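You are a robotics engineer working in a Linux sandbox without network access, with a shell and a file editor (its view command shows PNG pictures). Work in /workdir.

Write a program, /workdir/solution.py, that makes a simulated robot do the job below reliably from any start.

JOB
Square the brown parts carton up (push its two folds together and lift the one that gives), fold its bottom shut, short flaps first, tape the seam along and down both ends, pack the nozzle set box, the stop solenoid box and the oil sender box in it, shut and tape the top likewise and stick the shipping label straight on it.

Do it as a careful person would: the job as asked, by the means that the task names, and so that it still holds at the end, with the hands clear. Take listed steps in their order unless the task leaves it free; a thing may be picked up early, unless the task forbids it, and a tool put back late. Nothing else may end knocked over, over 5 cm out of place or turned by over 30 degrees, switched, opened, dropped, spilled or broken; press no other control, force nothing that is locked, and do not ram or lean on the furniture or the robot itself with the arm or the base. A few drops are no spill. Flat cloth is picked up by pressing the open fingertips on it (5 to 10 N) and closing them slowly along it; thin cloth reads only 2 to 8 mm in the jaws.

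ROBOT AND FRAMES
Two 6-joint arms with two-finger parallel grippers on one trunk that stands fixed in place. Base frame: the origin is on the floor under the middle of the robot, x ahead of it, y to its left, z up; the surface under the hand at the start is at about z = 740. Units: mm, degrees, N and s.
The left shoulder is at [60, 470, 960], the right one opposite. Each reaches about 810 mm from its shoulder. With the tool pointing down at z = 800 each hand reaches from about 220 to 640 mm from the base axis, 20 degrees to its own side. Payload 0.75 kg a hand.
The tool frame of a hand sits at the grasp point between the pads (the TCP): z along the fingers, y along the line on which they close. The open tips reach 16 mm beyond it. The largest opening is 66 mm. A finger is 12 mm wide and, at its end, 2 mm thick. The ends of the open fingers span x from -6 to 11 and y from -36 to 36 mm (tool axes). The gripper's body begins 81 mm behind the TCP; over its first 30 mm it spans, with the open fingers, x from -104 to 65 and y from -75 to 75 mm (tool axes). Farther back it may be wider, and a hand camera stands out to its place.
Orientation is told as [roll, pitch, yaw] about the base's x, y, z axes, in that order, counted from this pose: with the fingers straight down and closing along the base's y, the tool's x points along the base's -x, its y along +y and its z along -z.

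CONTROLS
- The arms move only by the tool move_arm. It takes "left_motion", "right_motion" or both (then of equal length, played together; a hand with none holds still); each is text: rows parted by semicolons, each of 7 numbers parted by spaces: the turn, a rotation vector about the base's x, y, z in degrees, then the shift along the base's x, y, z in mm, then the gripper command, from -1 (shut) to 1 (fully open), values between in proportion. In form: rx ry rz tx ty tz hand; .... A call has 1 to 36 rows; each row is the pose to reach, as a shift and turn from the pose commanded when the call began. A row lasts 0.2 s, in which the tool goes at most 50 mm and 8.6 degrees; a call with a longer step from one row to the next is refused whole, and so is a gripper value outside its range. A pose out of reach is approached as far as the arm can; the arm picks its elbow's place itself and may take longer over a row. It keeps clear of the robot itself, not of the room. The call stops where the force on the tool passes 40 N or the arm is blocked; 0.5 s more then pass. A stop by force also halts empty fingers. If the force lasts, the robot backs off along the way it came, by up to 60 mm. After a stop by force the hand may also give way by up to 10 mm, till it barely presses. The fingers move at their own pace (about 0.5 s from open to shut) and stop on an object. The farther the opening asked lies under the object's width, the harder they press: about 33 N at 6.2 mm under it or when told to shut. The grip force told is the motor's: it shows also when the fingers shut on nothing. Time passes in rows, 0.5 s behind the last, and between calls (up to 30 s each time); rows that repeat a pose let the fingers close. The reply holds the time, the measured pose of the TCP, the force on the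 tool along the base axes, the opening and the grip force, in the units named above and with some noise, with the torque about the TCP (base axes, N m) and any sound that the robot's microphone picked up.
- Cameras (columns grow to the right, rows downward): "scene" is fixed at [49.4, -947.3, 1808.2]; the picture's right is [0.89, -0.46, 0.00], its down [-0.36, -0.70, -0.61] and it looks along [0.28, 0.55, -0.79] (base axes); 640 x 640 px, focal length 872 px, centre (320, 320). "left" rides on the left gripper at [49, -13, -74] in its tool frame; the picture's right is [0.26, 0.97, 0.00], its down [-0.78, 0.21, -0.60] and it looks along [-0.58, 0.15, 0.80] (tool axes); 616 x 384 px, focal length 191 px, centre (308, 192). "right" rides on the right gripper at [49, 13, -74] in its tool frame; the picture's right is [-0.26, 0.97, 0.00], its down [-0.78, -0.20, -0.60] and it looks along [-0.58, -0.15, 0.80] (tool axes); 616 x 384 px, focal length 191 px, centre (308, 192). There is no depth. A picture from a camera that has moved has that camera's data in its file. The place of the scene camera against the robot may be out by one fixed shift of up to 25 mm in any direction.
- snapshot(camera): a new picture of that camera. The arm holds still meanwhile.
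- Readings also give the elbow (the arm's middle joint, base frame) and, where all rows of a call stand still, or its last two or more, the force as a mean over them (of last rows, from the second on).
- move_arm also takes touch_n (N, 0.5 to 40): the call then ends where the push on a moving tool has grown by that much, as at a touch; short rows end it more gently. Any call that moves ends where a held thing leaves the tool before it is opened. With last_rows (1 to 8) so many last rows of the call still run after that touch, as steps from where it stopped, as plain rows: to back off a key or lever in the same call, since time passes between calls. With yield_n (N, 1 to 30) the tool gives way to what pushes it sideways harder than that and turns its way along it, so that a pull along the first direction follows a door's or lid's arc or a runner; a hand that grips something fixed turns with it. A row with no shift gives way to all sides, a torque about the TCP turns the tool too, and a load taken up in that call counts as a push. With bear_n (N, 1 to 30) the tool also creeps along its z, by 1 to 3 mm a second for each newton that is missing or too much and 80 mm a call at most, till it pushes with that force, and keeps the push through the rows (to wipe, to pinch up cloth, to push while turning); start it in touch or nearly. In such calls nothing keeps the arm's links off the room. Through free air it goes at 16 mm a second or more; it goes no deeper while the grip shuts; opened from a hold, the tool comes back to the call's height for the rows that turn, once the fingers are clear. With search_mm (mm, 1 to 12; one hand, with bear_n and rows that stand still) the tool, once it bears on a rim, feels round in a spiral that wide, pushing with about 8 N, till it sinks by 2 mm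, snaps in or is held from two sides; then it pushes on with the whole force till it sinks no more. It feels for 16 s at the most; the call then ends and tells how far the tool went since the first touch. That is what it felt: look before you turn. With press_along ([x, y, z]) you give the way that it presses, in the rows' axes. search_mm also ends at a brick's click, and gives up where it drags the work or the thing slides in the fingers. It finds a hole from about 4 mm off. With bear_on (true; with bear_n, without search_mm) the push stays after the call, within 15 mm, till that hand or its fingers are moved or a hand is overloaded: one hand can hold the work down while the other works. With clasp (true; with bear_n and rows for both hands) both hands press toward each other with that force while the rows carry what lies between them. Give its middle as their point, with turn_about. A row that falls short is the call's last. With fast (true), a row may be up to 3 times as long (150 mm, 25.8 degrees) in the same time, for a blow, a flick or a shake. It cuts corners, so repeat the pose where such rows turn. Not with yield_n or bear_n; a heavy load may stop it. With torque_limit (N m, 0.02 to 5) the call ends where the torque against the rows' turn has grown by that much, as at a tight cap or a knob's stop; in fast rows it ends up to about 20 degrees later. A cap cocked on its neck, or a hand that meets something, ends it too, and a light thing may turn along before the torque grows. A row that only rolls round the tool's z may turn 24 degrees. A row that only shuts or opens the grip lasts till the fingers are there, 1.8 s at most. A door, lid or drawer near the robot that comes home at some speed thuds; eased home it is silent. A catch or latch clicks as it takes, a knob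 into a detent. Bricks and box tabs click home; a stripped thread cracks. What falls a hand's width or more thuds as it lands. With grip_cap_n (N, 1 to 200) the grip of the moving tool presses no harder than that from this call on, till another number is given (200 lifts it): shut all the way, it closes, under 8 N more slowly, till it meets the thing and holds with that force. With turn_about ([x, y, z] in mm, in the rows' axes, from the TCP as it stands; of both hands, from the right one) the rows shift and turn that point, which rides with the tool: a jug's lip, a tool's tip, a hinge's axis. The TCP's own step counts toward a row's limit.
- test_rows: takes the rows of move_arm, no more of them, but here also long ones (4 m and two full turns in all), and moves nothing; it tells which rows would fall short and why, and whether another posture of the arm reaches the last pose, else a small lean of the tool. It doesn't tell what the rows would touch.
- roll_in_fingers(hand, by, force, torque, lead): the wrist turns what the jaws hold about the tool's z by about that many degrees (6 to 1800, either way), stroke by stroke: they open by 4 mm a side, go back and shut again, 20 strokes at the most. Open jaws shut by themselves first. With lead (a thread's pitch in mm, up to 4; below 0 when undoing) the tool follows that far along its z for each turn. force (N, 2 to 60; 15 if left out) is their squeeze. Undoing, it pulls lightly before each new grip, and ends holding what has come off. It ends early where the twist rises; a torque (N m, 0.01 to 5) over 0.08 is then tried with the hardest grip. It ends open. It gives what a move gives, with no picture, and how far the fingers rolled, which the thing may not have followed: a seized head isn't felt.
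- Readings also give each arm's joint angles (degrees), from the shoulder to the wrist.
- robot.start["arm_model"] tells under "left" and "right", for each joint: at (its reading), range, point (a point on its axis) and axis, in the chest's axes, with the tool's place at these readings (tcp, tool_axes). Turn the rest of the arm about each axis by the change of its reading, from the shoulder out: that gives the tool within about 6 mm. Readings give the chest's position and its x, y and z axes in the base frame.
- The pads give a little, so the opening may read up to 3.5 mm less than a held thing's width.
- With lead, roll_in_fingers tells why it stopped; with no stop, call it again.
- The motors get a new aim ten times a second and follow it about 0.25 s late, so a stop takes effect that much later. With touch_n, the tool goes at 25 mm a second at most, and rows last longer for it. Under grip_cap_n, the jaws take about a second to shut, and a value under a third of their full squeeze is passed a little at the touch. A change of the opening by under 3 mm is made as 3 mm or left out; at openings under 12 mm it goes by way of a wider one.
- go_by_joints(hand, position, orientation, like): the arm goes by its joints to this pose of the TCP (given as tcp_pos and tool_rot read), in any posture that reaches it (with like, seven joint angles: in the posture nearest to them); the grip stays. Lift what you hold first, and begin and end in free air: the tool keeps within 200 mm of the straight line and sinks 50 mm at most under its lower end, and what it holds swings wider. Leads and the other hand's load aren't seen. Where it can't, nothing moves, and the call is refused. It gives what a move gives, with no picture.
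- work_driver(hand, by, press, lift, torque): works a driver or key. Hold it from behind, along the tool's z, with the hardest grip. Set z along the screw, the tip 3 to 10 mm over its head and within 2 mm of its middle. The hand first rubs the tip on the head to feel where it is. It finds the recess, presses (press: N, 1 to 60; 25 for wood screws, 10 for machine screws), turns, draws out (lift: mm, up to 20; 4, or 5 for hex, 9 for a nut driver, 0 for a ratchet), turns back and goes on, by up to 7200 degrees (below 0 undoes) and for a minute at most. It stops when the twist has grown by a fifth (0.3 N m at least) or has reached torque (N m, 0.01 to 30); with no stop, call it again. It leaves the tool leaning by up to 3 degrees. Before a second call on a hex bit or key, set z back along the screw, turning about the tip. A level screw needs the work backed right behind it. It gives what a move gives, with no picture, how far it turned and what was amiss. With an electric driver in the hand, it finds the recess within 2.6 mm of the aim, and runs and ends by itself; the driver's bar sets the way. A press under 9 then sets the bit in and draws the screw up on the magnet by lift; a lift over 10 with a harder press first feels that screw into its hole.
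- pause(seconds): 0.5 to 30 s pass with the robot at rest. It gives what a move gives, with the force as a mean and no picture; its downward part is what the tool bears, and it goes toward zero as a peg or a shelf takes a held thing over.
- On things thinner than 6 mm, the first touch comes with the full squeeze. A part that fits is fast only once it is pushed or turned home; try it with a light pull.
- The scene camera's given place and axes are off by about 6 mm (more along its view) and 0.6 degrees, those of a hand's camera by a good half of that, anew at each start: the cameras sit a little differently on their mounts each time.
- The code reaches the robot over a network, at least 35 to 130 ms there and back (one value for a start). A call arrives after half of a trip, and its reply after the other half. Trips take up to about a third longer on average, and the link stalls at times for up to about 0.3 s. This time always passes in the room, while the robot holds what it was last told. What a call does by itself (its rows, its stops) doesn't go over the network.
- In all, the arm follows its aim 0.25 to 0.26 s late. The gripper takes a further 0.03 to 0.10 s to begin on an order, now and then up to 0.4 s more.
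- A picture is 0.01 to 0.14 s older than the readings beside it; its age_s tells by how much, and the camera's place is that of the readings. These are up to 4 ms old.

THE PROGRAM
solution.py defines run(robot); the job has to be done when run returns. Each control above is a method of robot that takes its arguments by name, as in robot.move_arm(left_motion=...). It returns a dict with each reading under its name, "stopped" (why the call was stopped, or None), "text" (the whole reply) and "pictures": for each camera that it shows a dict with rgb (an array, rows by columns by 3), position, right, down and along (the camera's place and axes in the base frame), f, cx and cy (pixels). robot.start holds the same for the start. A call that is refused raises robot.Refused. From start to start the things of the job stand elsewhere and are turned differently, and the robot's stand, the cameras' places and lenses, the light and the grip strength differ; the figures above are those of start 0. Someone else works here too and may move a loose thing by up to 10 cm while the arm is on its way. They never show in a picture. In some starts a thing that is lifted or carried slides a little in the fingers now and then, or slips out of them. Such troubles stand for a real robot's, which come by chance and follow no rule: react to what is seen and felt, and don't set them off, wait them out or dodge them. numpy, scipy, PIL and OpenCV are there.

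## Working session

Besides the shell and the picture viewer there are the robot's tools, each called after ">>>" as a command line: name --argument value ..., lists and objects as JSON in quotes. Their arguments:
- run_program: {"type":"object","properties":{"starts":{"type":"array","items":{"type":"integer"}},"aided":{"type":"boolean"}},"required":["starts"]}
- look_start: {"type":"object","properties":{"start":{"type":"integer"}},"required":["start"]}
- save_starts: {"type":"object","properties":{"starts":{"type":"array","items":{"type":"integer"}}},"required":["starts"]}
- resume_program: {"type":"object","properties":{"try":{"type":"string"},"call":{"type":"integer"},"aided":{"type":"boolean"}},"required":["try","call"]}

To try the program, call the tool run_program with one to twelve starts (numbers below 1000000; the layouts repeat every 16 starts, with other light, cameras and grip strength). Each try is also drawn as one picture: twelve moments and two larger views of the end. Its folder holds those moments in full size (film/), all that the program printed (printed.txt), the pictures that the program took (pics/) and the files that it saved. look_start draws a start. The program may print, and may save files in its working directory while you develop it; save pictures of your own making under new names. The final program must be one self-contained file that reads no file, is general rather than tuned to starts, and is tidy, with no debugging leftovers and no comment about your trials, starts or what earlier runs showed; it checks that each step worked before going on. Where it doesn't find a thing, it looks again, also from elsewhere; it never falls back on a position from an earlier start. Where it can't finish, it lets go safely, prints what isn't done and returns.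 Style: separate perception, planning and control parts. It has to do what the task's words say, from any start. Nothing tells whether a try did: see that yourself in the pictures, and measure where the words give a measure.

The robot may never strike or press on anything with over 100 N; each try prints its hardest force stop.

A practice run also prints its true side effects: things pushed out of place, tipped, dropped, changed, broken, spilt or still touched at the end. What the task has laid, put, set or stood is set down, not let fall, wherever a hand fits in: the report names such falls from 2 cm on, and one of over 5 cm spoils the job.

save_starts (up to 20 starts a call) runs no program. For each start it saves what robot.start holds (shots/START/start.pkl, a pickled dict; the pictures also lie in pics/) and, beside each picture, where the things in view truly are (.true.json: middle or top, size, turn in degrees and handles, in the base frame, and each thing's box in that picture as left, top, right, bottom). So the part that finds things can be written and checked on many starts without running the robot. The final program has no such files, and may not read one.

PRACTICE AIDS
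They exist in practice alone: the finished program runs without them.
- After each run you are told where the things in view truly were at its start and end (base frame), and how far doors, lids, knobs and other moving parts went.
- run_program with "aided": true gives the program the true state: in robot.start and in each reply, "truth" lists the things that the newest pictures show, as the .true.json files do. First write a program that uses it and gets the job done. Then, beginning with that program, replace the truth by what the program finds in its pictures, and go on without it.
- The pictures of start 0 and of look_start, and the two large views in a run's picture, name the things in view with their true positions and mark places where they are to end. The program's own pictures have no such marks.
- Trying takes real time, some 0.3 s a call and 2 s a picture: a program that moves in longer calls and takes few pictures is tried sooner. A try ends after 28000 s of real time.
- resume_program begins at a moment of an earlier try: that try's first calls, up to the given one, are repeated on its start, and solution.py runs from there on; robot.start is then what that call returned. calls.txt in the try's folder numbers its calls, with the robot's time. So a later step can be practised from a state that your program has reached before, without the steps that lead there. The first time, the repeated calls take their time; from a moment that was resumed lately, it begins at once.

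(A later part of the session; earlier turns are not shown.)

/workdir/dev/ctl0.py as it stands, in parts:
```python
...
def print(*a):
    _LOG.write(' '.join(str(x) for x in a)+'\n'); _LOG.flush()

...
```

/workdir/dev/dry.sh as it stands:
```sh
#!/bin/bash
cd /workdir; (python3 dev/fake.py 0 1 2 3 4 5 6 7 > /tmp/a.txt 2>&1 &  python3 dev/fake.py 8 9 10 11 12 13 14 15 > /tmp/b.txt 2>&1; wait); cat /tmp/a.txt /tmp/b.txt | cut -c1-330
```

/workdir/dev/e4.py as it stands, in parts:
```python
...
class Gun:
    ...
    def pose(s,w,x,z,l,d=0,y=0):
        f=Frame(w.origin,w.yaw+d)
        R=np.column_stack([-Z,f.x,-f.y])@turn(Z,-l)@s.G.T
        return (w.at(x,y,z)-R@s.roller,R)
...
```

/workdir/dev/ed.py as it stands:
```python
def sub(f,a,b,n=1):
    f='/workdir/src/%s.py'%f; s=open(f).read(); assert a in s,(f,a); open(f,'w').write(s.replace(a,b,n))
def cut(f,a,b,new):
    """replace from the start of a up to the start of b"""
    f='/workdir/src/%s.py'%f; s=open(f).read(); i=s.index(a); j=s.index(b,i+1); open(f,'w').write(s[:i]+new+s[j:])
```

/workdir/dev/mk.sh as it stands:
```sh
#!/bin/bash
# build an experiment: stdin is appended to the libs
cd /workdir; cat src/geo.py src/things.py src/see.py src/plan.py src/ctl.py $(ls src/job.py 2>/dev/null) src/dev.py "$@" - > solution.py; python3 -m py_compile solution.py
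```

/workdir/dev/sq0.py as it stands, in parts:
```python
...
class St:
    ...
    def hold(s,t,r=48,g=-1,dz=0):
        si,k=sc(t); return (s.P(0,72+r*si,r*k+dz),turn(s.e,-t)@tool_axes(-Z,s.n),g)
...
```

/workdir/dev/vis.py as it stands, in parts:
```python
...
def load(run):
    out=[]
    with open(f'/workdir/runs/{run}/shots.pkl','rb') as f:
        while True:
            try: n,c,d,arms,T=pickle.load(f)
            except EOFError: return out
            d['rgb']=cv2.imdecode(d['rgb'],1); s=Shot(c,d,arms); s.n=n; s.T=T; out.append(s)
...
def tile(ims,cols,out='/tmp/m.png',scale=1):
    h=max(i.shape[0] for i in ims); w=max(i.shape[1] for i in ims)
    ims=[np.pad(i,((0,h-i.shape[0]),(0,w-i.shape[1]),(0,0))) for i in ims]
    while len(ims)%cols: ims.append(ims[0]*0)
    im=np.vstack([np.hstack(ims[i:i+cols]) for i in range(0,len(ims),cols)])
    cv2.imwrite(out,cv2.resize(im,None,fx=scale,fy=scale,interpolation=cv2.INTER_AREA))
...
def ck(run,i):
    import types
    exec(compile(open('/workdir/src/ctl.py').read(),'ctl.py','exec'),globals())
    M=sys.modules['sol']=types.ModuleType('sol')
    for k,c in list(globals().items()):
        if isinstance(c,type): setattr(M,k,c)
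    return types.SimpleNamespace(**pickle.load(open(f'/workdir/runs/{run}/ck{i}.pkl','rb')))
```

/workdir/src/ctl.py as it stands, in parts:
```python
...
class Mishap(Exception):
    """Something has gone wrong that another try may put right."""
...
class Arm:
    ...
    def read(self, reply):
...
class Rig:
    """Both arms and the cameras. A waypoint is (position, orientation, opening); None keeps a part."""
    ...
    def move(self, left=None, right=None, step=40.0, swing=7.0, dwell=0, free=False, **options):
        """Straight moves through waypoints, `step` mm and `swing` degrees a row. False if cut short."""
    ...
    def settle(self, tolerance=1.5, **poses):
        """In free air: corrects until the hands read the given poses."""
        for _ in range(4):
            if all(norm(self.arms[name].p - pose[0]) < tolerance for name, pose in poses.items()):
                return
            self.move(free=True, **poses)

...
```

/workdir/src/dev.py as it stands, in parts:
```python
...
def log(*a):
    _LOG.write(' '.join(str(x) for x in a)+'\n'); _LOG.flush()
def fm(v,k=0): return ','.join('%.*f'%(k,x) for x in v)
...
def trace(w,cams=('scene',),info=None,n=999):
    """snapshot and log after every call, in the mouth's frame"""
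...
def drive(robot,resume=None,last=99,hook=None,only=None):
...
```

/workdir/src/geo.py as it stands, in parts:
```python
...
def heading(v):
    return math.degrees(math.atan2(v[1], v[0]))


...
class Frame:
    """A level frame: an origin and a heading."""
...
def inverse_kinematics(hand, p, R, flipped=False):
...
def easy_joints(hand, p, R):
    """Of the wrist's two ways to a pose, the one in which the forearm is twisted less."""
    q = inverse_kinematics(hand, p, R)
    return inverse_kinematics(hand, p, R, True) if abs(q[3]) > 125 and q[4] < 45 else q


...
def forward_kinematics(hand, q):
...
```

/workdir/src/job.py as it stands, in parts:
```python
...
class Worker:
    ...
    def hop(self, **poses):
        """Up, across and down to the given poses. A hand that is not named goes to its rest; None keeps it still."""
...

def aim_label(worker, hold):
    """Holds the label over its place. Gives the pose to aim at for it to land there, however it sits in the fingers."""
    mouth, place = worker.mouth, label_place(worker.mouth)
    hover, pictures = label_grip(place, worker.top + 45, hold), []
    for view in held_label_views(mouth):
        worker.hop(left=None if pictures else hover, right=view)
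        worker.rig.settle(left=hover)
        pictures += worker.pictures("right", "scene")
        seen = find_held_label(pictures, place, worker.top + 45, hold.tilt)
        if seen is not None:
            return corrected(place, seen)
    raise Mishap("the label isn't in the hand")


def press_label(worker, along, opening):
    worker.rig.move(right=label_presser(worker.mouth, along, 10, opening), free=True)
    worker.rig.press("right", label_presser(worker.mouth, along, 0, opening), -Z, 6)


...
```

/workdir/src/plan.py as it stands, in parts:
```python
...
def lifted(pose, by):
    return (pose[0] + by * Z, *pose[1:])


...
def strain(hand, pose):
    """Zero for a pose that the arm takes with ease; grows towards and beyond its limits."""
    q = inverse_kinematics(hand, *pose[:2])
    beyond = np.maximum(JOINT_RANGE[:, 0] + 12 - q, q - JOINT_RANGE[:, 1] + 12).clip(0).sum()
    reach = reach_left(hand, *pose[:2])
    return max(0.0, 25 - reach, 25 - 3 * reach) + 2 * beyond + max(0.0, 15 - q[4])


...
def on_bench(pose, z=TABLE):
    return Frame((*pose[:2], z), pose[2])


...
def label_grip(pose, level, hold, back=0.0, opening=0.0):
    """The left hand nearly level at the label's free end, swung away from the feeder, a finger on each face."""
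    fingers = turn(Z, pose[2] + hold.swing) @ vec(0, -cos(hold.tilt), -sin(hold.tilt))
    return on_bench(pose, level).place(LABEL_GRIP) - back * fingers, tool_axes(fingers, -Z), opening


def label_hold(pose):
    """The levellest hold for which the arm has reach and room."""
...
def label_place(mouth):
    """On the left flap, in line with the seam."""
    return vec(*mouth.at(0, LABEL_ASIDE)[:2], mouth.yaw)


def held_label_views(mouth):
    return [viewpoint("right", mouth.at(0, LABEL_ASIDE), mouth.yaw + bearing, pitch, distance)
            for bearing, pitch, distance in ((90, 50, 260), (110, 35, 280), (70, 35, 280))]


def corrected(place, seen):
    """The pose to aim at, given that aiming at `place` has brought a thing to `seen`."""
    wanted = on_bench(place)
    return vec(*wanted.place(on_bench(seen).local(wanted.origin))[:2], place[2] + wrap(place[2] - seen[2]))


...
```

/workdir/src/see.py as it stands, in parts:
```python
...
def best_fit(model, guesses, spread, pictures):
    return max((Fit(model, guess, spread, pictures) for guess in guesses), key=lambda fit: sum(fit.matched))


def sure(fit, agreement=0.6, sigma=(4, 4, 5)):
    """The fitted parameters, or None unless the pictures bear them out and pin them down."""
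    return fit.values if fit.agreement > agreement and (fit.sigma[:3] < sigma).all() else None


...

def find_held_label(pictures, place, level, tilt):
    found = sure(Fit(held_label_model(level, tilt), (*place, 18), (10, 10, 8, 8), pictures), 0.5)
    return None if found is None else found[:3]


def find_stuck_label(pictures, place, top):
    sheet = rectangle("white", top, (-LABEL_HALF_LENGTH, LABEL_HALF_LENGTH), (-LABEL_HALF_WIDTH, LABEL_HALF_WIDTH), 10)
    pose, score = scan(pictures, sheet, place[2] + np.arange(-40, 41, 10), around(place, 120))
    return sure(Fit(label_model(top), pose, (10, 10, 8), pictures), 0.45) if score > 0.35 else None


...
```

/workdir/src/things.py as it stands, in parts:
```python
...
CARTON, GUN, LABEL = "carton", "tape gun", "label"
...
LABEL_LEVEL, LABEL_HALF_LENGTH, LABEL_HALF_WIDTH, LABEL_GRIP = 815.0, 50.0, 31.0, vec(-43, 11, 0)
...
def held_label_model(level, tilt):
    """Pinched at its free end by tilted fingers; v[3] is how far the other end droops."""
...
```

View /tmp/m.png

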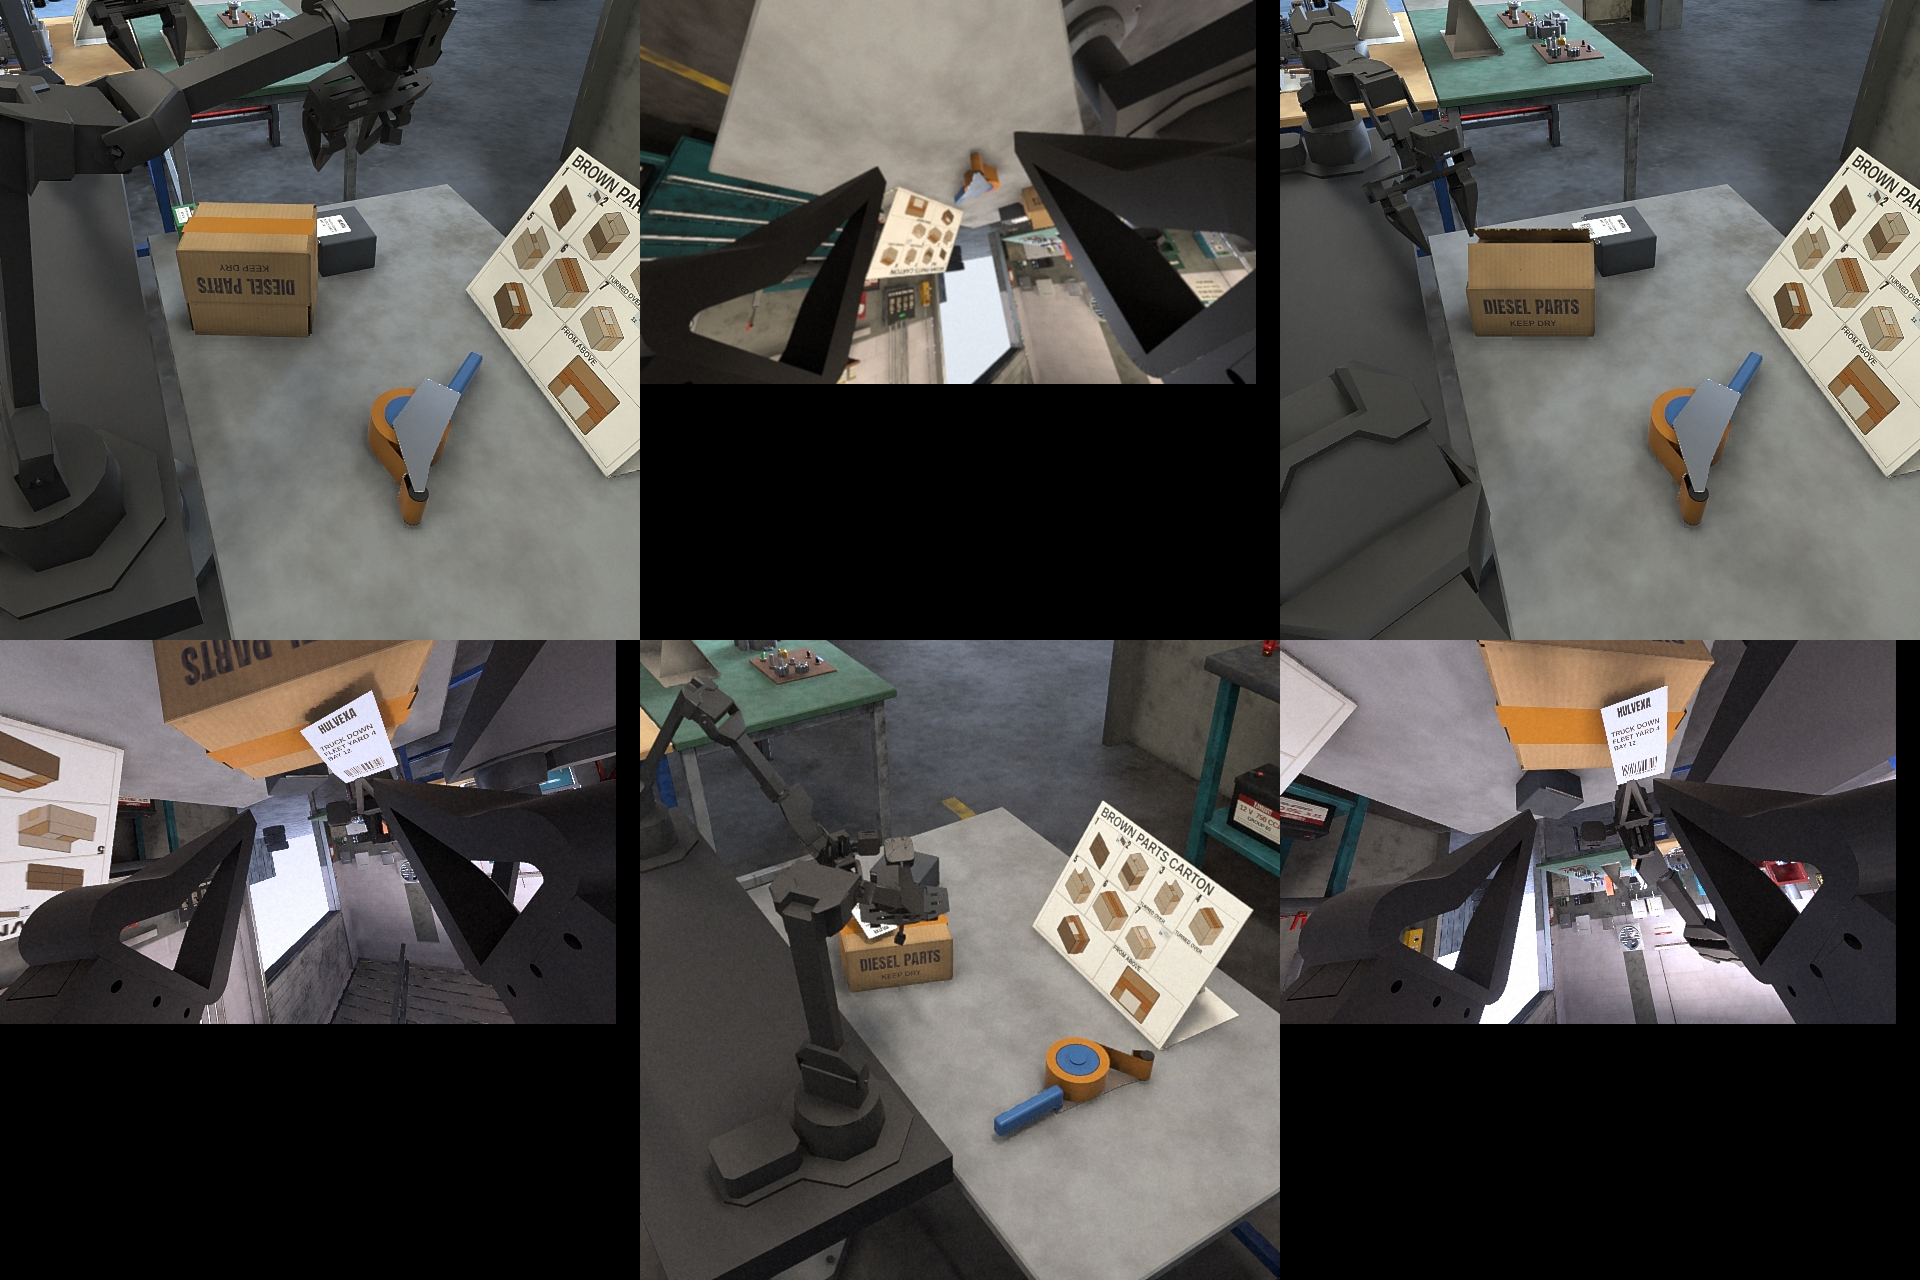

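```bash
cd /workdir && python3 dev/sum.py 111 20 26 -k 10; python3 dev/sum.py 111 28 30 -k 1;  dev/mk.sh <<'EOF'
def lab(w):
    t=TRUTH.get('shipping label')
    return 'L %s y%d t%d n%d R%s'%(fm(t['centre']),t['yaw']+90,t['tilt'],t['n'],fm(w.right.p))+' Lh%s %.0f'%(fm(w.left.p),heading(w.left.R[:,2])) if t else ''
def run(robot):
    def hook(w): trace(w,('scene','left'),lab,20)
    drive(robot,resume=('111_start26',15),hook=hook,last=15)
EOF
```

```text
--- 20 ck17 @552 t=1009.8 END 
[10@296] #300 locate stop 452,172,12 err -6,-3,2; MISHAP#310 the left hand doesn't hold what it should < take_box:1826 check_grip:1688; #319 331,-9,-18,-1,-1,-65,-63 T340,-10,-20 b-64 f-65 l0 r0 w92; #326 locate stop 368,144,11 err -6,-4,2; #326 is_packed stop False nozz(-49,3,-82)y-2t0; #326 plan_carry stop 368,144,11 to 370,210,0; #336 take_box stop l/207/30/9/-17 w56; #346 locate stop 362,192,25 err -6,-5,1; #356 take_box stop l/0/-10/0/14 w50; #369 333,-29,-24,1,-1,-65,-63 T342,-30,-26 b-63 f-65 l0 r0 w92; #372 is_packed stop True nozz(-50,4,-82)y-1t0 stop(55,29,-74)y6t0;
--- 26 ck15 @506 t=967.1 stick_label 
[10@313] #317 locate stop 399,206,180 err -1,-2,0; MISHAP#323 a finger has landed on the stop solenoid box < pack:2278 take_box:1824; #332 327,-22,-19,1,-0,-59,-62 T328,-20,-18 b-64 f-62 l0 r0 w87; #339 locate stop 399,207,180 err -1,-1,0; #339 is_packed stop False nozz(-57,14,-82)y-3t0; MISHAP#345 a finger has landed on the stop solenoid box < pack:2278 take_box:1824; #354 327,-22,-19,1,-0,-58,-63 T328,-20,-18 b-64 f-62 l0 r0 w87; #361 locate stop 399,207,180 err -1,-1,-0; #361 is_packed stop False nozz(-57,14,-82)y-3t0; #371 take_box stop l/180/-10/0/14 w50; #384 328,-21,-19,1,-1,-59,-63 T328,-20,-18 b-64 f-62 l0 r0 w87; #387 is_packed stop True nozz(-57,13,-82)y-3t0 stop(61,-2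,-74)y3t0;
--- 28 ck17 @663 t=1300.8 END 
[1@20] #20 plan_carry nozzle 337,159,101 to 340,210,90; #27 take_box nozzle l/0/0/0/0 w40; #37 locate nozzle 342,210,89 err 4,-2,-1; #37 plan_carry stop 360,8,40 to 490,240,45; #44 take_box stop l/0/0/0/0 w50; #54 locate stop 491,235,46 err 5,-7,0; #54 plan_carry oil 547,-45,93 to 400,0,90; MISHAP#64 the right hand doesn't hold what it should < take_box:1826 check_grip:1688; #73 locate oil 543,-105,93 err 3,-5,-1; #73 plan_carry oil 543,-105,93 to 400,0,90; #80 take_box oil r/0/30/0/0 w40; #90 locate oil 398,0,90 err 3,-2,-1; #90 plan_carry oil 398,0,90 to 580,210,90; #98 take_box oil l/0/-15/0/0 w40; #108 locate oil 579,205,88 err 4,-7,-2; #124 locate carton 371,-175,-90 err 2,-2,-1; MISHAP#139 the fold doesn't give < square_carton:1984 crack_open:1947; #148 see_tube 374,-176,-90,4 T373,-246,1 b0 f0 l0 r0 w2; #169 see_tube 380,-190,-89,88 T378,-189,9 b0 f0 l0 r0 w88;
--- 30 ck17 @552 t=1039.5 END 
[1@20] #20 plan_carry oil 332,114,40 to 340,240,45; MISHAP#30 the left hand doesn't hold what it should < take_box:1826 check_grip:1688; #39 locate oil 253,79,41 err -0,1,1; #39 plan_carry oil 253,79,41 to 280,240,45; #49 take_box oil l/0/0/0/0 w39; #59 locate oil 281,239,45 err -0,-0,1; #59 plan_carry stop 532,30,160 to 550,270,-180; #69 take_box stop l/0/-30/0/-17 w50; #79 locate stop 548,268,179 err -0,1,-1; #79 plan_carry nozzle 360,-21,17 to 370,300,0; #86 take_box nozzle l/0/15/0/0 w40; #96 locate nozzle 369,299,-1 err 0,1,-1; #110 locate carton 364,-160,-71 err -0,3,0; #126 locate carton 388,-166,-91 err 0,3,0; #150 see_tube 388,-178,-92,88 T388,-182,0 b0 f1 l0 r0 w88;
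```

>>> resume_program --try "111_start26" --call 506 --aided true

```text
start 26: the program ran to its end; ended at 1011 s after 65 calls; force stops 0; side effects: pk label is still touched; picture: runs/112_start26/film.png
truly, at the start (base frame, mm): brown parts carton middle [415.0, -198.0, 742.0], turned -91.0 degrees; nozzle set box middle [314.0, 136.0, 756.0], turned -58.0 degrees; brown parts carton inside top [370.0, -197.0, 813.0], turned -91.0 degrees; stop solenoid box middle [366.0, 9.0, 762.0], turned 155.0 degrees; oil sender box middle [564.0, -2.0, 760.0], turned 101.0 degrees; shipping label middle [488.0, 113.0, 815.0], turned -56.0 degrees; brown parts carton back top flap middle [498.0, -339.0, 751.0], turned to 0.0 degrees (shut 90.0, open 0.0); brown parts carton back wall middle [412.0, -338.0, 751.0], turned to 178.0 degrees (shut 90.0, open 0.0); brown parts carton right top flap middle [494.0, -369.0, 744.0], turned to -0.0 degrees (shut 90.0, open 0.0); label feeder middle [516.0, 132.0, 777.0], turned -56.0 degrees; brown parts carton right wall middle [412.0, -368.0, 744.0], turned to 2.0 degrees (shut 90.0, open 0.0); brown parts carton back bottom flap middle [326.0, -336.0, 751.0], turned to 0.0 degrees (shut 90.0, open 0.0); brown parts carton right bottom flap middle [329.0, -366.0, 744.0], turned to -0.0 degrees (shut 90.0, open 0.0); brown parts carton front top flap middle [501.0, -199.0, 742.0], turned to 0.0 degrees (shut 90.0, open 0.0); brown parts carton left top flap middle [498.0, -169.0, 748.0], turned to 0.0 degrees (shut 90.0, open 0.0); brown parts carton left wall middle [415.0, -168.0, 748.0], turned to 2.0 degrees (shut 90.0, open 0.0)
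truly, at the end (base frame, mm): brown parts carton middle [397.0, -4.0, 792.0], turned -21.0 degrees; nozzle set box middle [323.0, -43.0, 763.0], turned -113.0 degrees; shipping label middle [336.0, -59.0, 874.0], turned -177.0 degrees; brown parts carton front top flap middle [384.0, -37.0, 843.0], turned to 90.3 degrees (shut 90.0, open 0.0); brown parts carton left top flap middle [313.0, -47.0, 839.0], turned to 90.0 degrees (shut 90.0, open 0.0); brown parts carton back top flap middle [364.0, -107.0, 843.0], turned to 90.1 degrees (shut 90.0, open 0.0); brown parts carton left wall middle [279.0, -36.0, 792.0], turned to 87.4 degrees (shut 90.0, open 0.0); brown parts carton right top flap middle [435.0, -97.0, 839.0], turned to 90.0 degrees (shut 90.0, open 0.0); brown parts carton left bottom flap middle [313.0, -47.0, 745.0], turned to 89.7 degrees (shut 90.0, open 0.0); brown parts carton back wall middle [351.0, -140.0, 792.0], turned to 92.6 degrees (shut 90.0, open 0.0); brown parts carton right wall middle [469.0, -109.0, 792.0], turned to 87.4 degrees (shut 90.0, open 0.0); label feeder middle [516.0, 132.0, 777.0], turned -55.0 degrees; blue tape gun middle [445.0, -531.0, 769.0], turned 1.0 degrees
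truly, parts that move: brown parts carton back top flap turns from 90 (shut) to 0 (open) degrees: 0 at the start, -117.4 to 90.3 on the way, 90.1 at the end; brown parts carton back wall turns from 90 (shut) to 0 (open) degrees: 178 at the start, 45 to 178 on the way, 92.6 at the end; brown parts carton right top flap turns from 90 (shut) to 0 (open) degrees: -0 at the start, -0 to 130.2 on the way, 90 at the end; brown parts carton right wall turns from 90 (shut) to 0 (open) degrees: 2 at the start, 2 to 135 on the way, 87.4 at the end; brown parts carton back bottom flap turns from 90 (shut) to 0 (open) degrees: 0 at the start, 0 to 90.6 on the way, 90 at the end; brown parts carton right bottom flap turns from 90 (shut) to 0 (open) degrees: -0 at the start, -0 to 172 on the way, 89.7 at the end; brown parts carton front top flap turns from 90 (shut) to 0 (open) degrees: 0 at the start, -111.7 to 90.6 on the way, 90.3 at the end; brown parts carton left top flap turns from 90 (shut) to 0 (open) degrees: 0 at the start, 0 to 131.1 on the way, 90 at the end
```

```bash
cd /workdir && cut -c1-210 runs/112_start26/log.txt | sed 's/ p[-0-9,]* e/ e/'
```

```text
== ck15 @506 t=968.1 stick_label
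#507 view r e0,0,1 F0,1,-3 w66 L 489,113,815 y35 t0 n509 R479,-210,962 Lh206,88,1036 -60
#510 view l e-2,-4,-2 F1,1,2 w66 r p40,3,131 e3,-1,-4 F3,6,1 w66 L 489,113,815 y35 t0 n512 R413,-85,975 Lh408,310,977 -66
#515 locate label 488,114,34 err -1,1,-1
#515 label_hold 8,25 
#516 take_lab l e1,1,-3 F2,-0,3 w30 r p37,1,135 e-1,-1,1 F1,4,-1 w66 L 489,113,815 y35 t0 n518 R409,-85,980 Lh397,130,958 -30
#519 take_lab l e1,-3,3 F-3,2,3 w30 L 489,113,815 y35 t0 n521 R409,-85,980 Lh395,126,846 -31
#523 glance label right 489,113,35 err -0,0,-0
#524 take_lab l e0,4,0 F-3,1,3 w30 L 489,113,815 y35 t0 n526 R409,-85,980 Lh423,117,819 -30
#527 take_lab l e0,-1,-1 F-3,1,4 w30 L 489,113,815 y35 t0 n529 R409,-85,980 Lh421,112,818 -31
#530 take_lab l e-2,1,-3 F2,-2,-5 w30 L 489,113,815 y35 t0 n532 R409,-85,981 Lh420,115,816 -30
#533 take_lab l e0,1,2 F1,-2,-3 w30 L 489,113,815 y35 t0 n535 R409,-85,981 Lh421,114,822 -31
#536 take_lab l e1,1,2 F-4,2,3 w30 L 489,113,815 y35 t0 n538 R408,-85,981 Lh448,99,817 -31
#539 take_lab l e0,-0,-0 F-3,2,3 w30 L 489,113,815 y35 t0 n541 R408,-85,981 Lh447,98,815 -31
#542 take_lab l e1,-1,3 F-9,4,7 w0 L 489,113,817 y35 t0 n544 R408,-85,982 Lh447,97,817 -30
#545 take_lab l e-2,-2,-4 F3,-1,-5 w0 L 484,113,829 y34 t16 n547 R408,-85,982 Lh444,98,841 -31
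#548 take_lab l e2,2,2 F3,-2,-3 w0 L 489,115,913 y35 t17 n550 R408,-85,982 Lh449,99,927 -30
#551 aim_labe l e1,-1,-0 F-1,1,-4 w0 L 489,114,947 y34 t18 n553 R408,-85,983 Lh449,98,961 -30
#554 aim_labe l e-98,5,-75 F-5,2,1 w0 r p-0,-77,122 e-0,19,6 F3,4,-0 w66 L 236,-1,853 y236 t45 n556 R347,-146,967 Lh260,23,886 -110
#557 aim_labe l e-1,1,2 F-5,1,2 w0 r p1,-96,117 e1,1,1 F3,4,-1 w66 L 335,-57,948 y-87 t19 n559 R342,-164,962 Lh350,-15,963 -86
#560 aim_labe l e2,-0,-1 F-5,2,2 w0 r p0,-95,98 e0,1,0 F1,0,2 w66 L 336,-60,874 y-87 t18 n562 R341,-163,942 Lh351,-16,888 -85
#563 aim_labe l e-2,-1,-2 F4,-3,-3 w0 L 332,-58,873 y-88 t19 n565 R340,-163,941 Lh348,-15,888 -86
#566 aim_labe l e-0,-0,2 F-0,-0,-3 w0 L 335,-58,877 y-88 t19 n568 R340,-163,941 Lh350,-16,892 -86
#569 aim_labe l e2,0,0 F-4,3,2 w0 L 336,-59,874 y-87 t20 n571 R340,-163,941 Lh352,-16,890 -86
UNFINISHED trace over
```

```bash
cd /workdir && sed -n 92,155p src/geo.py; cat > /tmp/a.py <<'EOF'
exec(open('/workdir/dev/vis.py').read())
for run in ('111_start26','111_start20','111_start23','111_start24','111_start27','111_start28','111_start30','110_start6','110_start1','108_start0','108_start2','108_start5','102_start13'):
    w=ck(run,16 if os.path.exists(f'/workdir/runs/{run}/ck16.pkl') else 15); L=w.poses[LABEL]; h=label_hold(L)
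    a=label_grip(L,961,h); b=label_grip(label_place(on_bench(w.standing,844.5)),961,h)
    print(run,L.round(),tuple(h),easy_joints('left',*label_grip(L,815,h)[:2]).round(),easy_joints('left',*a[:2]).round(),easy_joints('left',*b[:2]).round())
EOF
python3 /tmp/a.py
```

```text
        return (points - self.origin) @ self.R


# ======================================================================================
# Arm model (poses are those of the point between the fingertips)
# ======================================================================================

HANDS = ("left", "right")
SHOULDER = {"left": vec(60, 470, 960), "right": vec(60, -470, 960)}
MIRROR = {"left": -1, "right": 1}
UPPER_ARM, FOREARM, ELBOW_BEND = 305.9, 300.0, 11.31
TIP = 16.0
WRIST_TO_TIP = 199.8 + TIP
JOINT_RANGE = np.array([[-175, 175], [-104, 70], [2, 178], [-175, 175], [-105, 126], [-175, 175]], float)
FULL_OPENING = 66.0


def reach_left(hand, p, R):
    """How much farther the wrist could go from the shoulder."""
    return UPPER_ARM + FOREARM - norm(p - WRIST_TO_TIP * R[:, 2] - SHOULDER[hand])


def inverse_kinematics(hand, p, R, flipped=False):
    def corner(a, b, opposite):
        return math.acos(max(-1.0, min(1.0, (a * a + b * b - opposite * opposite) / (2 * a * b))))

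    w = p - WRIST_TO_TIP * R[:, 2] - SHOULDER[hand]
    q1 = math.atan2(w[1], w[0])
    bend = math.radians(ELBOW_BEND)
    q2 = math.atan2(math.hypot(w[0], w[1]), w[2]) - corner(UPPER_ARM, norm(w), FOREARM) - bend
    q3 = math.pi - corner(UPPER_ARM, FOREARM, norm(w)) + bend
    M = (turn(Z, math.degrees(q1)) @ turn(Y, math.degrees(q2 + q3))).T @ R
    s, m = -1 if flipped else 1, MIRROR[hand]
    q4 = math.atan2(s * M[1, 2], s * M[0, 2])
    q5 = s * math.acos(max(-1.0, min(1.0, M[2, 2])))
    q6 = math.atan2(s * M[2, 1], -s * M[2, 0])
    return np.degrees([m * q1, q2, q3, m * q4, q5, m * q6])


def easy_joints(hand, p, R):
    """Of the wrist's two ways to a pose, the one in which the forearm is twisted less."""
    q = inverse_kinematics(hand, p, R)
    return inverse_kinematics(hand, p, R, True) if abs(q[3]) > 125 and q[4] < 45 else q


def nearest_joints(hand, p, R, near):
    options = [near + wrap(inverse_kinematics(hand, p, R, flipped) - near) for flipped in (False, True)]
    return min(options, key=lambda q: np.abs(q - near).sum())


def forward_kinematics(hand, q):
    m = MIRROR[hand]
    R = turn(Z, m * q[0]) @ turn(Y, q[1])
    elbow = SHOULDER[hand] + R @ vec(sin(ELBOW_BEND), 0, cos(ELBOW_BEND)) * UPPER_ARM
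    R = R @ turn(Y, q[2])
    wrist = elbow + R[:, 2] * FOREARM
    R = R @ turn(Z, m * q[3]) @ turn(Y, q[4]) @ turn(Z, m * q[5])
    return wrist + R[:, 2] * WRIST_TO_TIP, R


def joint_give(q):
    """Per joint: how far it sags off its command, and how far friction lets it trail (degrees)."""
    lever = abs(UPPER_ARM * sin(q[1] + ELBOW_BEND) + FOREARM * sin(q[1] + q[2])) / 400
    return vec(0, 1.15 * lever, 0.4, 0, -0.13, 0), vec(0.22, 0.35 + 0.7 * lever, 0.55, 0.25, 0.3, 0.27)
111_start26 [489. 115.  34.] (8, 25) [  52.   44.  121. -157.   68.  -96.] [  52.   17.  125. -151.   48. -107.] [ 45.  24. 112. 125.  52. -55.]
111_start20 [577. 225.  10.] (8, 15) [  7.  48. 108. 117.  70. -68.] [  7.  24. 112. 109.  62. -49.] [ 42.  27. 108. 111.  59. -48.]
111_start23 [484. 260. -16.] (8, 15) [ -4.  48. 107.  82.  85. -65.] [ -4.  25. 111.  81.  87. -46.] [ 43.  26. 109. 115.  57. -50.]
111_start24 [557. 154.  10.] (8, 15) [ 18.  47. 109. 127.  67. -71.] [ 18.  24. 113. 118.  56. -53.] [ 44.  25. 111. 117.  56. -51.]
111_start27 [494. 117.   8.] (8, 15) [ 26.  45. 118. 136.  69. -78.] [ 26.  19. 122. 127.  55. -60.] [ 44.  25. 111. 119.  55. -52.]
111_start28 [463. 107. -10.] (8, 15) [ 21.  46. 112. 111.  73. -70.] [ 21.  22. 116. 104.  67. -49.] [ 42.  27. 107. 113.  57. -48.]
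111_start30 [432. 165. -17.] (8, 15) [ 11.  45. 116.  96.  80. -71.] [ 11.  20. 120.  92.  78. -50.] [ 43.  26. 109. 113.  58. -49.]
110_start6 [481. 218. -34.] (8, 15) [  2.  55.  88.  72.  94. -54.] [  2.  35.  92.  73.  99. -39.] [ 43.  26. 110. 117.  56. -51.]
110_start1 [528. 191.  -2.] (8, 15) [  9.  47. 109. 107.  74. -67.] [  9.  24. 113. 101.  69. -47.] [ 42.  27. 108. 112.  58. -48.]
108_start0 [545.  15. -26.] (8, 25) [ 25.  60.  75. 101.  68. -46.] [ 25.  42.  79.  95.  65. -30.] [ 47.  23. 114. 129.  50. -58.]
108_start2 [449. 236.  32.] (8, 8) [ 22.  42. 142. 153.  85. -92.] [ 22.   4. 147. 147.  57. -75.] [ 40.  29. 103. 105.  62. -44.]
108_start5 [487. 246.   9.] (8, 15) [  5.  42. 128. 118.  77. -82.] [  5.  13. 132. 110.  67. -58.] [ 43.  26. 110. 114.  58. -49.]
102_start13 [379. 262.  -6.] (8, 15) [ -4.  41. 138.  94.  82. -90.] [ -4.   7. 143.  90.  81. -60.] [ 43.  27. 108. 114.  57. -49.]
```

```bash
cd /workdir && python3 - <<'EOF'
exec(open('/workdir/dev/ed.py').read())
sub('geo','''    return inverse_kinematics(hand, p, R, True) if abs(q[3]) > 125 and q[4] < 45 else q''','''    return q if -125 < q[3] < (125 if q[4] < 45 else 150) else inverse_kinematics(hand, p, R, True)''')
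sub('plan','''    q = inverse_kinematics(hand, *pose[:2])
    beyond''','''    q = easy_joints(hand, *pose[:2])
    beyond''')
sub('plan','max(0.0, 15 - q[4])','max(0.0, 15 - abs(q[4]))')
cut('job','def aim_label(','def press_label','''def aim_label(worker, hold):
    """Holds the label over its place. Gives the pose to aim at for it to land there, however it sits in the fingers."""
    mouth, place = worker.mouth, label_place(worker.mouth)
    hover, pictures = label_grip(place, worker.top + 45, hold), []
    for view in held_label_views(mouth):
        worker.hop(left=None, right=view)
        if not pictures:
            worker.rig.move(left=[lifted(hover, 40), hover], step=25, free=True)
        worker.rig.settle(left=hover)
        pictures += worker.pictures("right", "scene")
        seen = find_held_label(pictures, place, worker.top + 45, hold.tilt)
        if seen is not None:
            return corrected(place, seen)
    raise Mishap("the label isn't in the hand")


''')
cut('see','def find_held_label(','def find_stuck_label','''def find_held_label(pictures, place, level, tilt):
    """It may have swivelled in the fingers."""
    pinch = Frame((*place[:2], 0), place[2]).place(LABEL_GRIP)
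    guesses = [(*Frame(pinch, place[2] + d).place(-LABEL_GRIP)[:2], place[2] + d, 18) for d in (0, 15, -15, 30, -30)]
    found = sure(best_fit(held_label_model(level, tilt), guesses, (10, 10, 8, 8), pictures), 0.5)
    return None if found is None else found[:3]


''')
EOF
cat dev/fake.py; cat dev/dry2.sh
```

```text
"""Kinematic dry run of solution.py with perception stubbed: catches crashes and poses out of range."""
import sys,os,json,tempfile,numpy as np
os.chdir(tempfile.mkdtemp())
src=open('/workdir/solution.py').read(); G={'__name__':'solx'}; exec(compile(src,'solution.py','exec'),G); globals().update({k:v for k,v in G.items() if not k.startswith('__')})
LAY=json.load(open('/workdir/dev/lay.json'))
def lay(k):
    L=LAY[str(k)]; return {CARTON:vec(*L['carton']),GUN:vec(*L['blue tape gun']),LABEL:vec(*L['shipping label'])+(0,0,90),**{n:vec(*L[n]) for n in BOXES}}
class Fake:
    class Refused(Exception): pass
    def __init__(s):
        s.c={'left':(vec(354,17,1027),TOOL_DOWN),'right':(vec(435,-392,988),TOOL_DOWN)}; s.w={'left':66,'right':66}; s.t=0; s.q={h:inverse_kinematics(h,s.c[h][0]+16*s.c[h][1][:,2],s.c[h][1]) for h in HANDS}; s.a={h:s.q[h]+joint_give(s.q[h])[0] for h in HANDS}; s.start=s.rep()
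    def rep(s):
        r={'stopped':None,'text':'','t':round(s.t),'pictures':{}}
        for h in HANDS:
            q=s.a[h]; p,R=forward_kinematics(h,q)
            r.update({h+'_tcp_pos':p-16*R[:,2],h+'_tool_rot':Rotation.from_matrix(R@TOOL_DOWN).as_euler('xyz',degrees=True),h+'_ft_force':[0,0,0],h+'_gripper_width':s.w[h],h+'_joint angles':[*q[:2],0,*q[2:]]})
        return r
    def move_arm(s,left_motion=None,right_motion=None,**o):
        for h,m in (('left',left_motion),('right',right_motion)):
            if not m: continue
            rows=np.array([[float(x) for x in r.split()] for r in m.split(';')]); p0,R0=s.c[h]; assert len(rows)<=36
            for r in rows:
                s.c[h]=p0+r[3:6],from_rotvec(r[:3])@R0; s.q[h]=nearest_joints(h,s.c[h][0]+16*s.c[h][1][:,2],s.c[h][1],s.q[h])
                sag,tr=joint_give(s.q[h]); s.a[h]=np.clip(s.a[h],s.q[h]+sag-tr,s.q[h]+sag+tr)
            s.w[h]=(rows[-1,6]+1)*33
        s.t+=0.2*len(rows)+.5; return s.rep()
    def pause(s,seconds): return s.rep()
exec(open('/workdir/dev/stubs.py').read())
for k in [int(a) for a in sys.argv[1:]] or range(16):
    LAYOUT=k; G['_LOG']=open('log.txt','w'); G['_N'][0]=0; drive(Fake())
    L=open('log.txt').read().split('\n'); bad=[]; ck=''; open("/tmp/fake%d.log"%k,"w").write("\n".join(L))
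    for l in L:
        if l.startswith('=='): ck=l.split()[1]
        elif l.strip() and not l.startswith('#'): bad.append(ck+':'+re.sub(r' +',' ',l.strip()).replace('IKWARN',''))
    print(k,[l for l in L if l.startswith('==')][-1],'takes %d'%sum('take_box' in l for l in L),[l.split()[2] for l in L if 'label_hold' in l],*bad[:6],*['%s %s %d'%(*k,d) for k,d in ST.get('hit',{}).items()],sep=' | ')
#!/bin/bash
cd /workdir; dev/dry.sh >/dev/null 2>&1; cat /tmp/a.txt /tmp/b.txt | sed 's/ | arms fold_sides[a-z_]* -[0-9]//g; s/ | ck7:#[0-9]* right [^|]*//; s/ | ck1:#0 [^|]*//; s/== ck17 @[0-9]* t=[0-9]* END | //' | cut -c1-${1:-200}
```

```bash
cd /workdir && cat >> src/dev.py <<'EOF'
_travel0=Rig.travel
def _travel(s,left=None,right=None):
    for h,e in (('left',left),('right',right)):
        if e is None: continue
        a=s.arms[h].goal_joints; b=easy_joints(h,e[0],e[1]); z=[forward_kinematics(h,a+(b-a)*k/12)[0][2] for k in range(13)]
        if min(z)<min(z[0],z[-1])-22 or b[4]<-45: log('  DIP',h[0],fm(a),'>',fm(b),'%d/%d/%d'%(z[0],min(z),z[-1]),[f.name for f in traceback.extract_stack() if f.name not in ('hop','view','_travel','g','look')][-1])
    return _travel0(s,left,right)
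Rig.travel=_travel
EOF
dev/mk.sh <<'EOF'
def run(robot): drive(robot)
EOF
dev/dry2.sh 60; grep -h DIP /tmp/fake*.log | awk '{print $2,$NF}' | sort | uniq -c; grep -h DIP /tmp/fake10.log /tmp/fake2.log; grep label_hold /tmp/fake*.log | awk '{printf "%s ", $NF}'
```

```text
0 | takes 6 | ['8,25'] | ck1:#45 left [ 68. 69. 48. -17. 19.
1 | takes 5 | ['8,15'] | ck2:DIP r 16,-25,119,24,67,-55 > 86
2 | takes 4 | ['8,15'] | ck2:DIP r 24,-23,118,21,63,-46 > 87
3 | takes 4 | ['14,15']| ck6:DIP l 91,13,82,-34,74,77 > 31,2
4 | takes 4 | ['8,15'] | ck2:DIP r 16,-25,119,24,67,-55 > 86
5 | takes 5 | ['8,15'] | ck2:DIP r 26,-26,120,21,63,-44 > 89
6 | takes 6 | ['8,15'] | ck2:DIP r 11,-29,122,25,70,-59 > 89
7 | takes 5 | ['8,15'] | ck2:DIP r 17,-19,114,24,66,-54 > 79
8 | takes 5 | ['8,15'] | ck2:DIP r 11,-29,122,25,70,-59 > 89
9 | takes 5 | ['8,15'] | ck2:DIP r 12,-23,118,25,68,-59 > 83
10 | takes 7 | ['8,15'] | ck2:DIP r 4,-33,125,27,74,-65 > 91
11 | takes 6 | ['8,15'] | ck2:DIP r 4,-30,123,27,74,-65 > 88
12 | takes 7 | ['8,15'] | ck2:DIP r 1,-33,125,28,76,-68 > 91
13 | takes 4 | ['8,15'] | ck2:DIP r 12,-23,118,25,68,-59 > 8
14 | takes 6 | ['8,15']| ck2:DIP r 4,-30,123,27,74,-65 > 88,
15 | takes 6 | ['8,15'] | ck2:DIP r -6,-30,123,29,78,-75 > 8
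      2 l _loc
      2 l take_label
     16 l tip_over
     15 r stand_upturned
  DIP r 4,-33,125,27,74,-65 > 91,-9,119,-53,79,17 1048/995/1030 stand_upturned
  DIP l 91,13,82,-34,74,77 > 31,22,101,92,78,-111 1031/934/1030 tip_over
  DIP l 11,-6,116,29,56,-67 > 47,9,139,8,-51,86 979/928/961 take_label
  DIP r 24,-23,118,21,63,-46 > 87,6,101,-54,77,12 1048/1004/1030 stand_upturned
  DIP l 91,13,82,-34,74,77 > 31,22,101,92,78,-111 1031/934/1030 tip_over
  DIP l -11,-14,123,32,66,-88 > 25,-4,160,-21,-59,99 979/907/961 take_label
8,25 8,15 8,15 8,15 8,15 8,15 8,15 8,15 8,15 14,15 8,15 8,15 8,15 8,15 8,15 8,15 
```

```bash
cd /workdir && grep ck15 runs/108_start2/log.txt; dev/mk.sh <<'EOF'
def run(robot):
    drive(robot,resume=('111_start26' if robot.start['t']>950 else '108_start2',15),last=15)
EOF
```

```text
== ck15 @402 t=701.7 stick_label
```

>>> resume_program --try "111_start26" --call 506 --aided true

```text
start 26: the program ran to its end; ended at 1036 s after 54 calls; force stops 0; side effects: none; picture: runs/113_start26/film.png
truly, at the start (base frame, mm): brown parts carton middle [415.0, -198.0, 742.0], turned -91.0 degrees; nozzle set box middle [314.0, 136.0, 756.0], turned -58.0 degrees; brown parts carton inside top [370.0, -197.0, 813.0], turned -91.0 degrees; stop solenoid box middle [366.0, 9.0, 762.0], turned 155.0 degrees; oil sender box middle [564.0, -2.0, 760.0], turned 101.0 degrees; shipping label middle [488.0, 113.0, 815.0], turned -56.0 degrees; brown parts carton back top flap middle [498.0, -339.0, 751.0], turned to 0.0 degrees (shut 90.0, open 0.0); brown parts carton back wall middle [412.0, -338.0, 751.0], turned to 178.0 degrees (shut 90.0, open 0.0); brown parts carton right top flap middle [494.0, -369.0, 744.0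], turned to -0.0 degrees (shut 90.0, open 0.0); label feeder middle [516.0, 132.0, 777.0], turned -56.0 degrees; brown parts carton right wall middle [412.0, -368.0, 744.0], turned to 2.0 degrees (shut 90.0, open 0.0); brown parts carton back bottom flap middle [326.0, -336.0, 751.0], turned to 0.0 degrees (shut 90.0, open 0.0); brown parts carton right bottom flap middle [329.0, -366.0, 744.0], turned to -0.0 degrees (shut 90.0, open 0.0); brown parts carton front top flap middle [501.0, -199.0, 742.0], turned to 0.0 degrees (shut 90.0, open 0.0); brown parts carton left top flap middle [498.0, -169.0, 748.0], turned to 0.0 degrees (shut 90.0, open 0.0); brown parts carton left wall middle [415.0, -168.0, 748.0], turned to 2.0 degrees (shut 90.0, open 0.0)
truly, at the end (base frame, mm): brown parts carton middle [402.0, 2.0, 792.0], turned -24.0 degrees; shipping label middle [386.0, -38.0, 845.0], turned -109.0 degrees; brown parts carton back top flap middle [364.0, -99.0, 843.0], turned to 90.0 degrees (shut 90.0, open 0.0); brown parts carton right top flap middle [435.0, -93.0, 839.0], turned to 90.0 degrees (shut 90.0, open 0.0); brown parts carton back wall middle [349.0, -132.0, 792.0], turned to 92.6 degrees (shut 90.0, open 0.0); brown parts carton left top flap middle [315.0, -37.0, 839.0], turned to 90.0 degrees (shut 90.0, open 0.0); brown parts carton front top flap middle [387.0, -30.0, 843.0], turned to 90.4 degrees (shut 90.0, open 0.0); brown parts carton left wall middle [282.0, -24.0, 792.0], turned to 87.4 degrees (shut 90.0, open 0.0); brown parts carton right wall middle [469.0, -106.0, 792.0], turned to 87.4 degrees (shut 90.0, open 0.0); label feeder middle [516.0, 132.0, 777.0], turned -55.0 degrees
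truly, parts that move: brown parts carton back top flap turns from 90 (shut) to 0 (open) degrees: 0 at the start, 0 to 90.1 on the way, 90 at the end; brown parts carton back wall turns from 90 (shut) to 0 (open) degrees: 178 at the start, 92.6 to 178 on the way, 92.6 at the end; brown parts carton right top flap turns from 90 (shut) to 0 (open) degrees: -0 at the start, -0 to 90 on the way, 90 at the end; brown parts carton right wall turns from 90 (shut) to 0 (open) degrees: 2 at the start, 2 to 87.4 on the way, 87.4 at the end; brown parts carton back bottom flap turns from 90 (shut) to 0 (open) degrees: 0 at the start, 0 to 0 on the way, 0 at the end; brown parts carton right bottom flap turns from 90 (shut) to 0 (open) degrees: -0 at the start, -0 to -0 on the way, -0 at the end; brown parts carton front top flap turns from 90 (shut) to 0 (open) degrees: 0 at the start, 0 to 90.4 on the way, 90.4 at the end; brown parts carton left top flap turns from 90 (shut) to 0 (open) degrees: 0 at the start, 0 to 90 on the way, 90 at the end
```

```bash
cd /workdir && cat runs/113_start26/log.txt | cut -c1-200; cat > /tmp/a.py <<'EOF'
exec(open('/workdir/dev/vis.py').read())
S=load('113_start26')
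for s in S:
    t=s.T.get('shipping label'); print(s.n,s.camera,t and (t['centre'],t['yaw'],t['tilt']))
sh=[s for s in S if s.camera=='right']
tile([sh[2].data['rgb'][:,:,::-1],sh[-1].data['rgb'][:,:,::-1],[s for s in S if s.camera=='left'][-1].data['rgb'][:,:,::-1]],3)
EOF
python3 /tmp/a.py
```

```text
== ck15 @506 t=968.1 stick_label
#511 locate label 488,113,34 err -1,0,-1
#511 label_hold 8,15 
  DIP l 12,-6,116,29,55,-67 > 47,9,139,8,-51,86 977/927/961 take_label
#515 glance label right 489,113,35 err -0,0,-0
#526 aim_label -3,-6,3 true -1,36,34 y1 t16
#556 sees_standing 375,-66,-23,105,83,105,132 true 376,-65,-22 b90 f90 l90 r90 w87
#560 find_stuck_label -4,-3,5
# true -1,30,0 y4 t0
== ck16 @560 t=1035.8 return_gun
509 left ([489.0, 113.0, 815.0], -55.0, 0)
510 right ([489.0, 113.0, 815.0], -55.0, 0)
511 scene ([489.0, 113.0, 815.0], -55.0, 0)
514 right ([489.0, 113.0, 815.0], -55.0, 0)
515 scene ([489.0, 113.0, 815.0], -55.0, 0)
525 right ([386.0, -40.0, 878.0], -110.0, 16)
526 scene ([386.0, -40.0, 878.0], -110.0, 16)
554 left ([386.0, -38.0, 845.0], -109.0, 0)
555 right ([386.0, -38.0, 845.0], -109.0, 0)
556 scene ([386.0, -38.0, 845.0], -109.0, 0)
558 left ([386.0, -38.0, 845.0], -109.0, 0)
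559 right ([386.0, -38.0, 845.0], -109.0, 0)
560 scene ([386.0, -38.0, 845.0], -109.0, 0)
```

View /tmp/m.png

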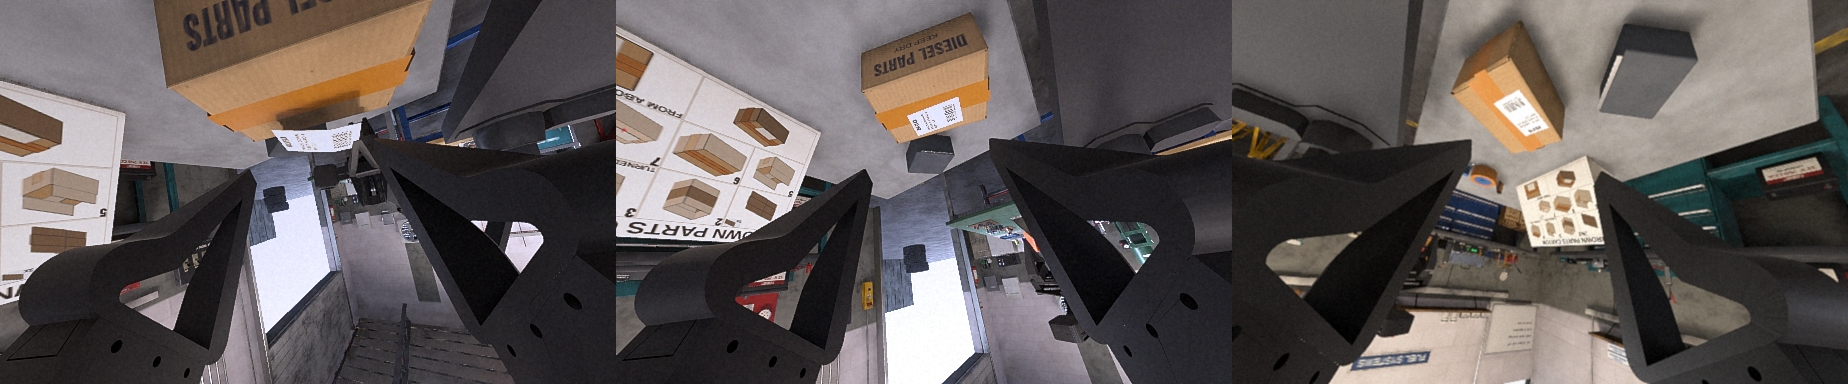

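```bash
cd /workdir && for d in runs/102_start13 runs/108_start[025] runs/110_start[16] runs/111_start2[03478] runs/111_start30 runs/113_start26; do echo -n "$d: "; sed -n '/ck15/,/ck16/p' $d/log.txt | grep -E "aim_label|^# true" | tr '\n' ' '; sed -n '/ck14/,/ck16/p' $d/log.txt | grep sees_standing | tail -2 | awk '{split($3,a,","); printf "| %s T%s ",a[3],$5}'; echo; done
```

```text
runs/102_start13: #826 aim_label 6,-2,2 true -5,25,32 y-2 t17 # true 4,29,0 y0 t0 | -18 T364,-83,-17 | -19 T364,-81,-18 
runs/108_start0: #483 aim_label 2,-4,0 true -4,35,32 y0 t17 # true -3,29,0 y2 t0 | -19 T360,-80,-18 | -19 T362,-78,-17 
runs/108_start2: #435 aim_label 2,-2,-6 true -4,30,36 y-0 t13 # true 0,30,0 y-5 t0 | -18 T364,-78,-16 | -18 T366,-75,-16 
runs/108_start5: #531 aim_label 3,1,0 true -4,32,32 y-0 t16 # true 3,38,0 y-0 t0 | -20 T360,-72,-19 | -19 T362,-71,-19 
runs/110_start1: #481 aim_label 2,-3,1 true -11,38,32 y-0 t15 # true -9,37,0 y3 t0 | -20 T356,-66,-17 | -20 T357,-66,-17 
runs/110_start6: #597 aim_label 6,11,2 true -8,31,30 y-1 t20 # true -3,40,0 y1 t0 | -16 T362,-70,-16 | -16 T362,-70,-16 
runs/111_start20: #513 aim_label 4,3,0 true 5,36,32 y-0 t16 # true 6,41,0 y-0 t0 | -19 T372,-72,-20 | -21 T374,-66,-22 
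runs/111_start23: #505 aim_label 2,1,0 true -8,36,32 y-1 t17 # true -5,39,0 y-1 t0 | -18 T359,-71,-17 | -18 T360,-70,-17 
runs/111_start24: #479 aim_label 3,-3,-0 true -5,38,28 y-0 t17 # true 4,37,0 y-0 t0 | -17 T359,-70,-18 | -17 T360,-70,-18 
runs/111_start27: #617 aim_label 5,1,1 true -5,37,28 y-1 t17 # true 4,41,0 y0 t0 | -15 T364,-70,-15 | -15 T364,-68,-15 
runs/111_start28: #599 aim_label 3,-1,2 true -8,38,32 y-0 t16 # true -4,38,0 y3 t0 | -19 T369,-70,-17 | -19 T369,-70,-17 
runs/111_start30: #513 aim_label 2,-5,2 true -3,35,34 y-1 t16 # true 1,30,0 y4 t0 | -19 T360,-70,-19 | -20 T360,-70,-19 
runs/113_start26: #526 aim_label -3,-6,3 true -1,36,34 y1 t16 # true -1,30,0 y4 t0 
```

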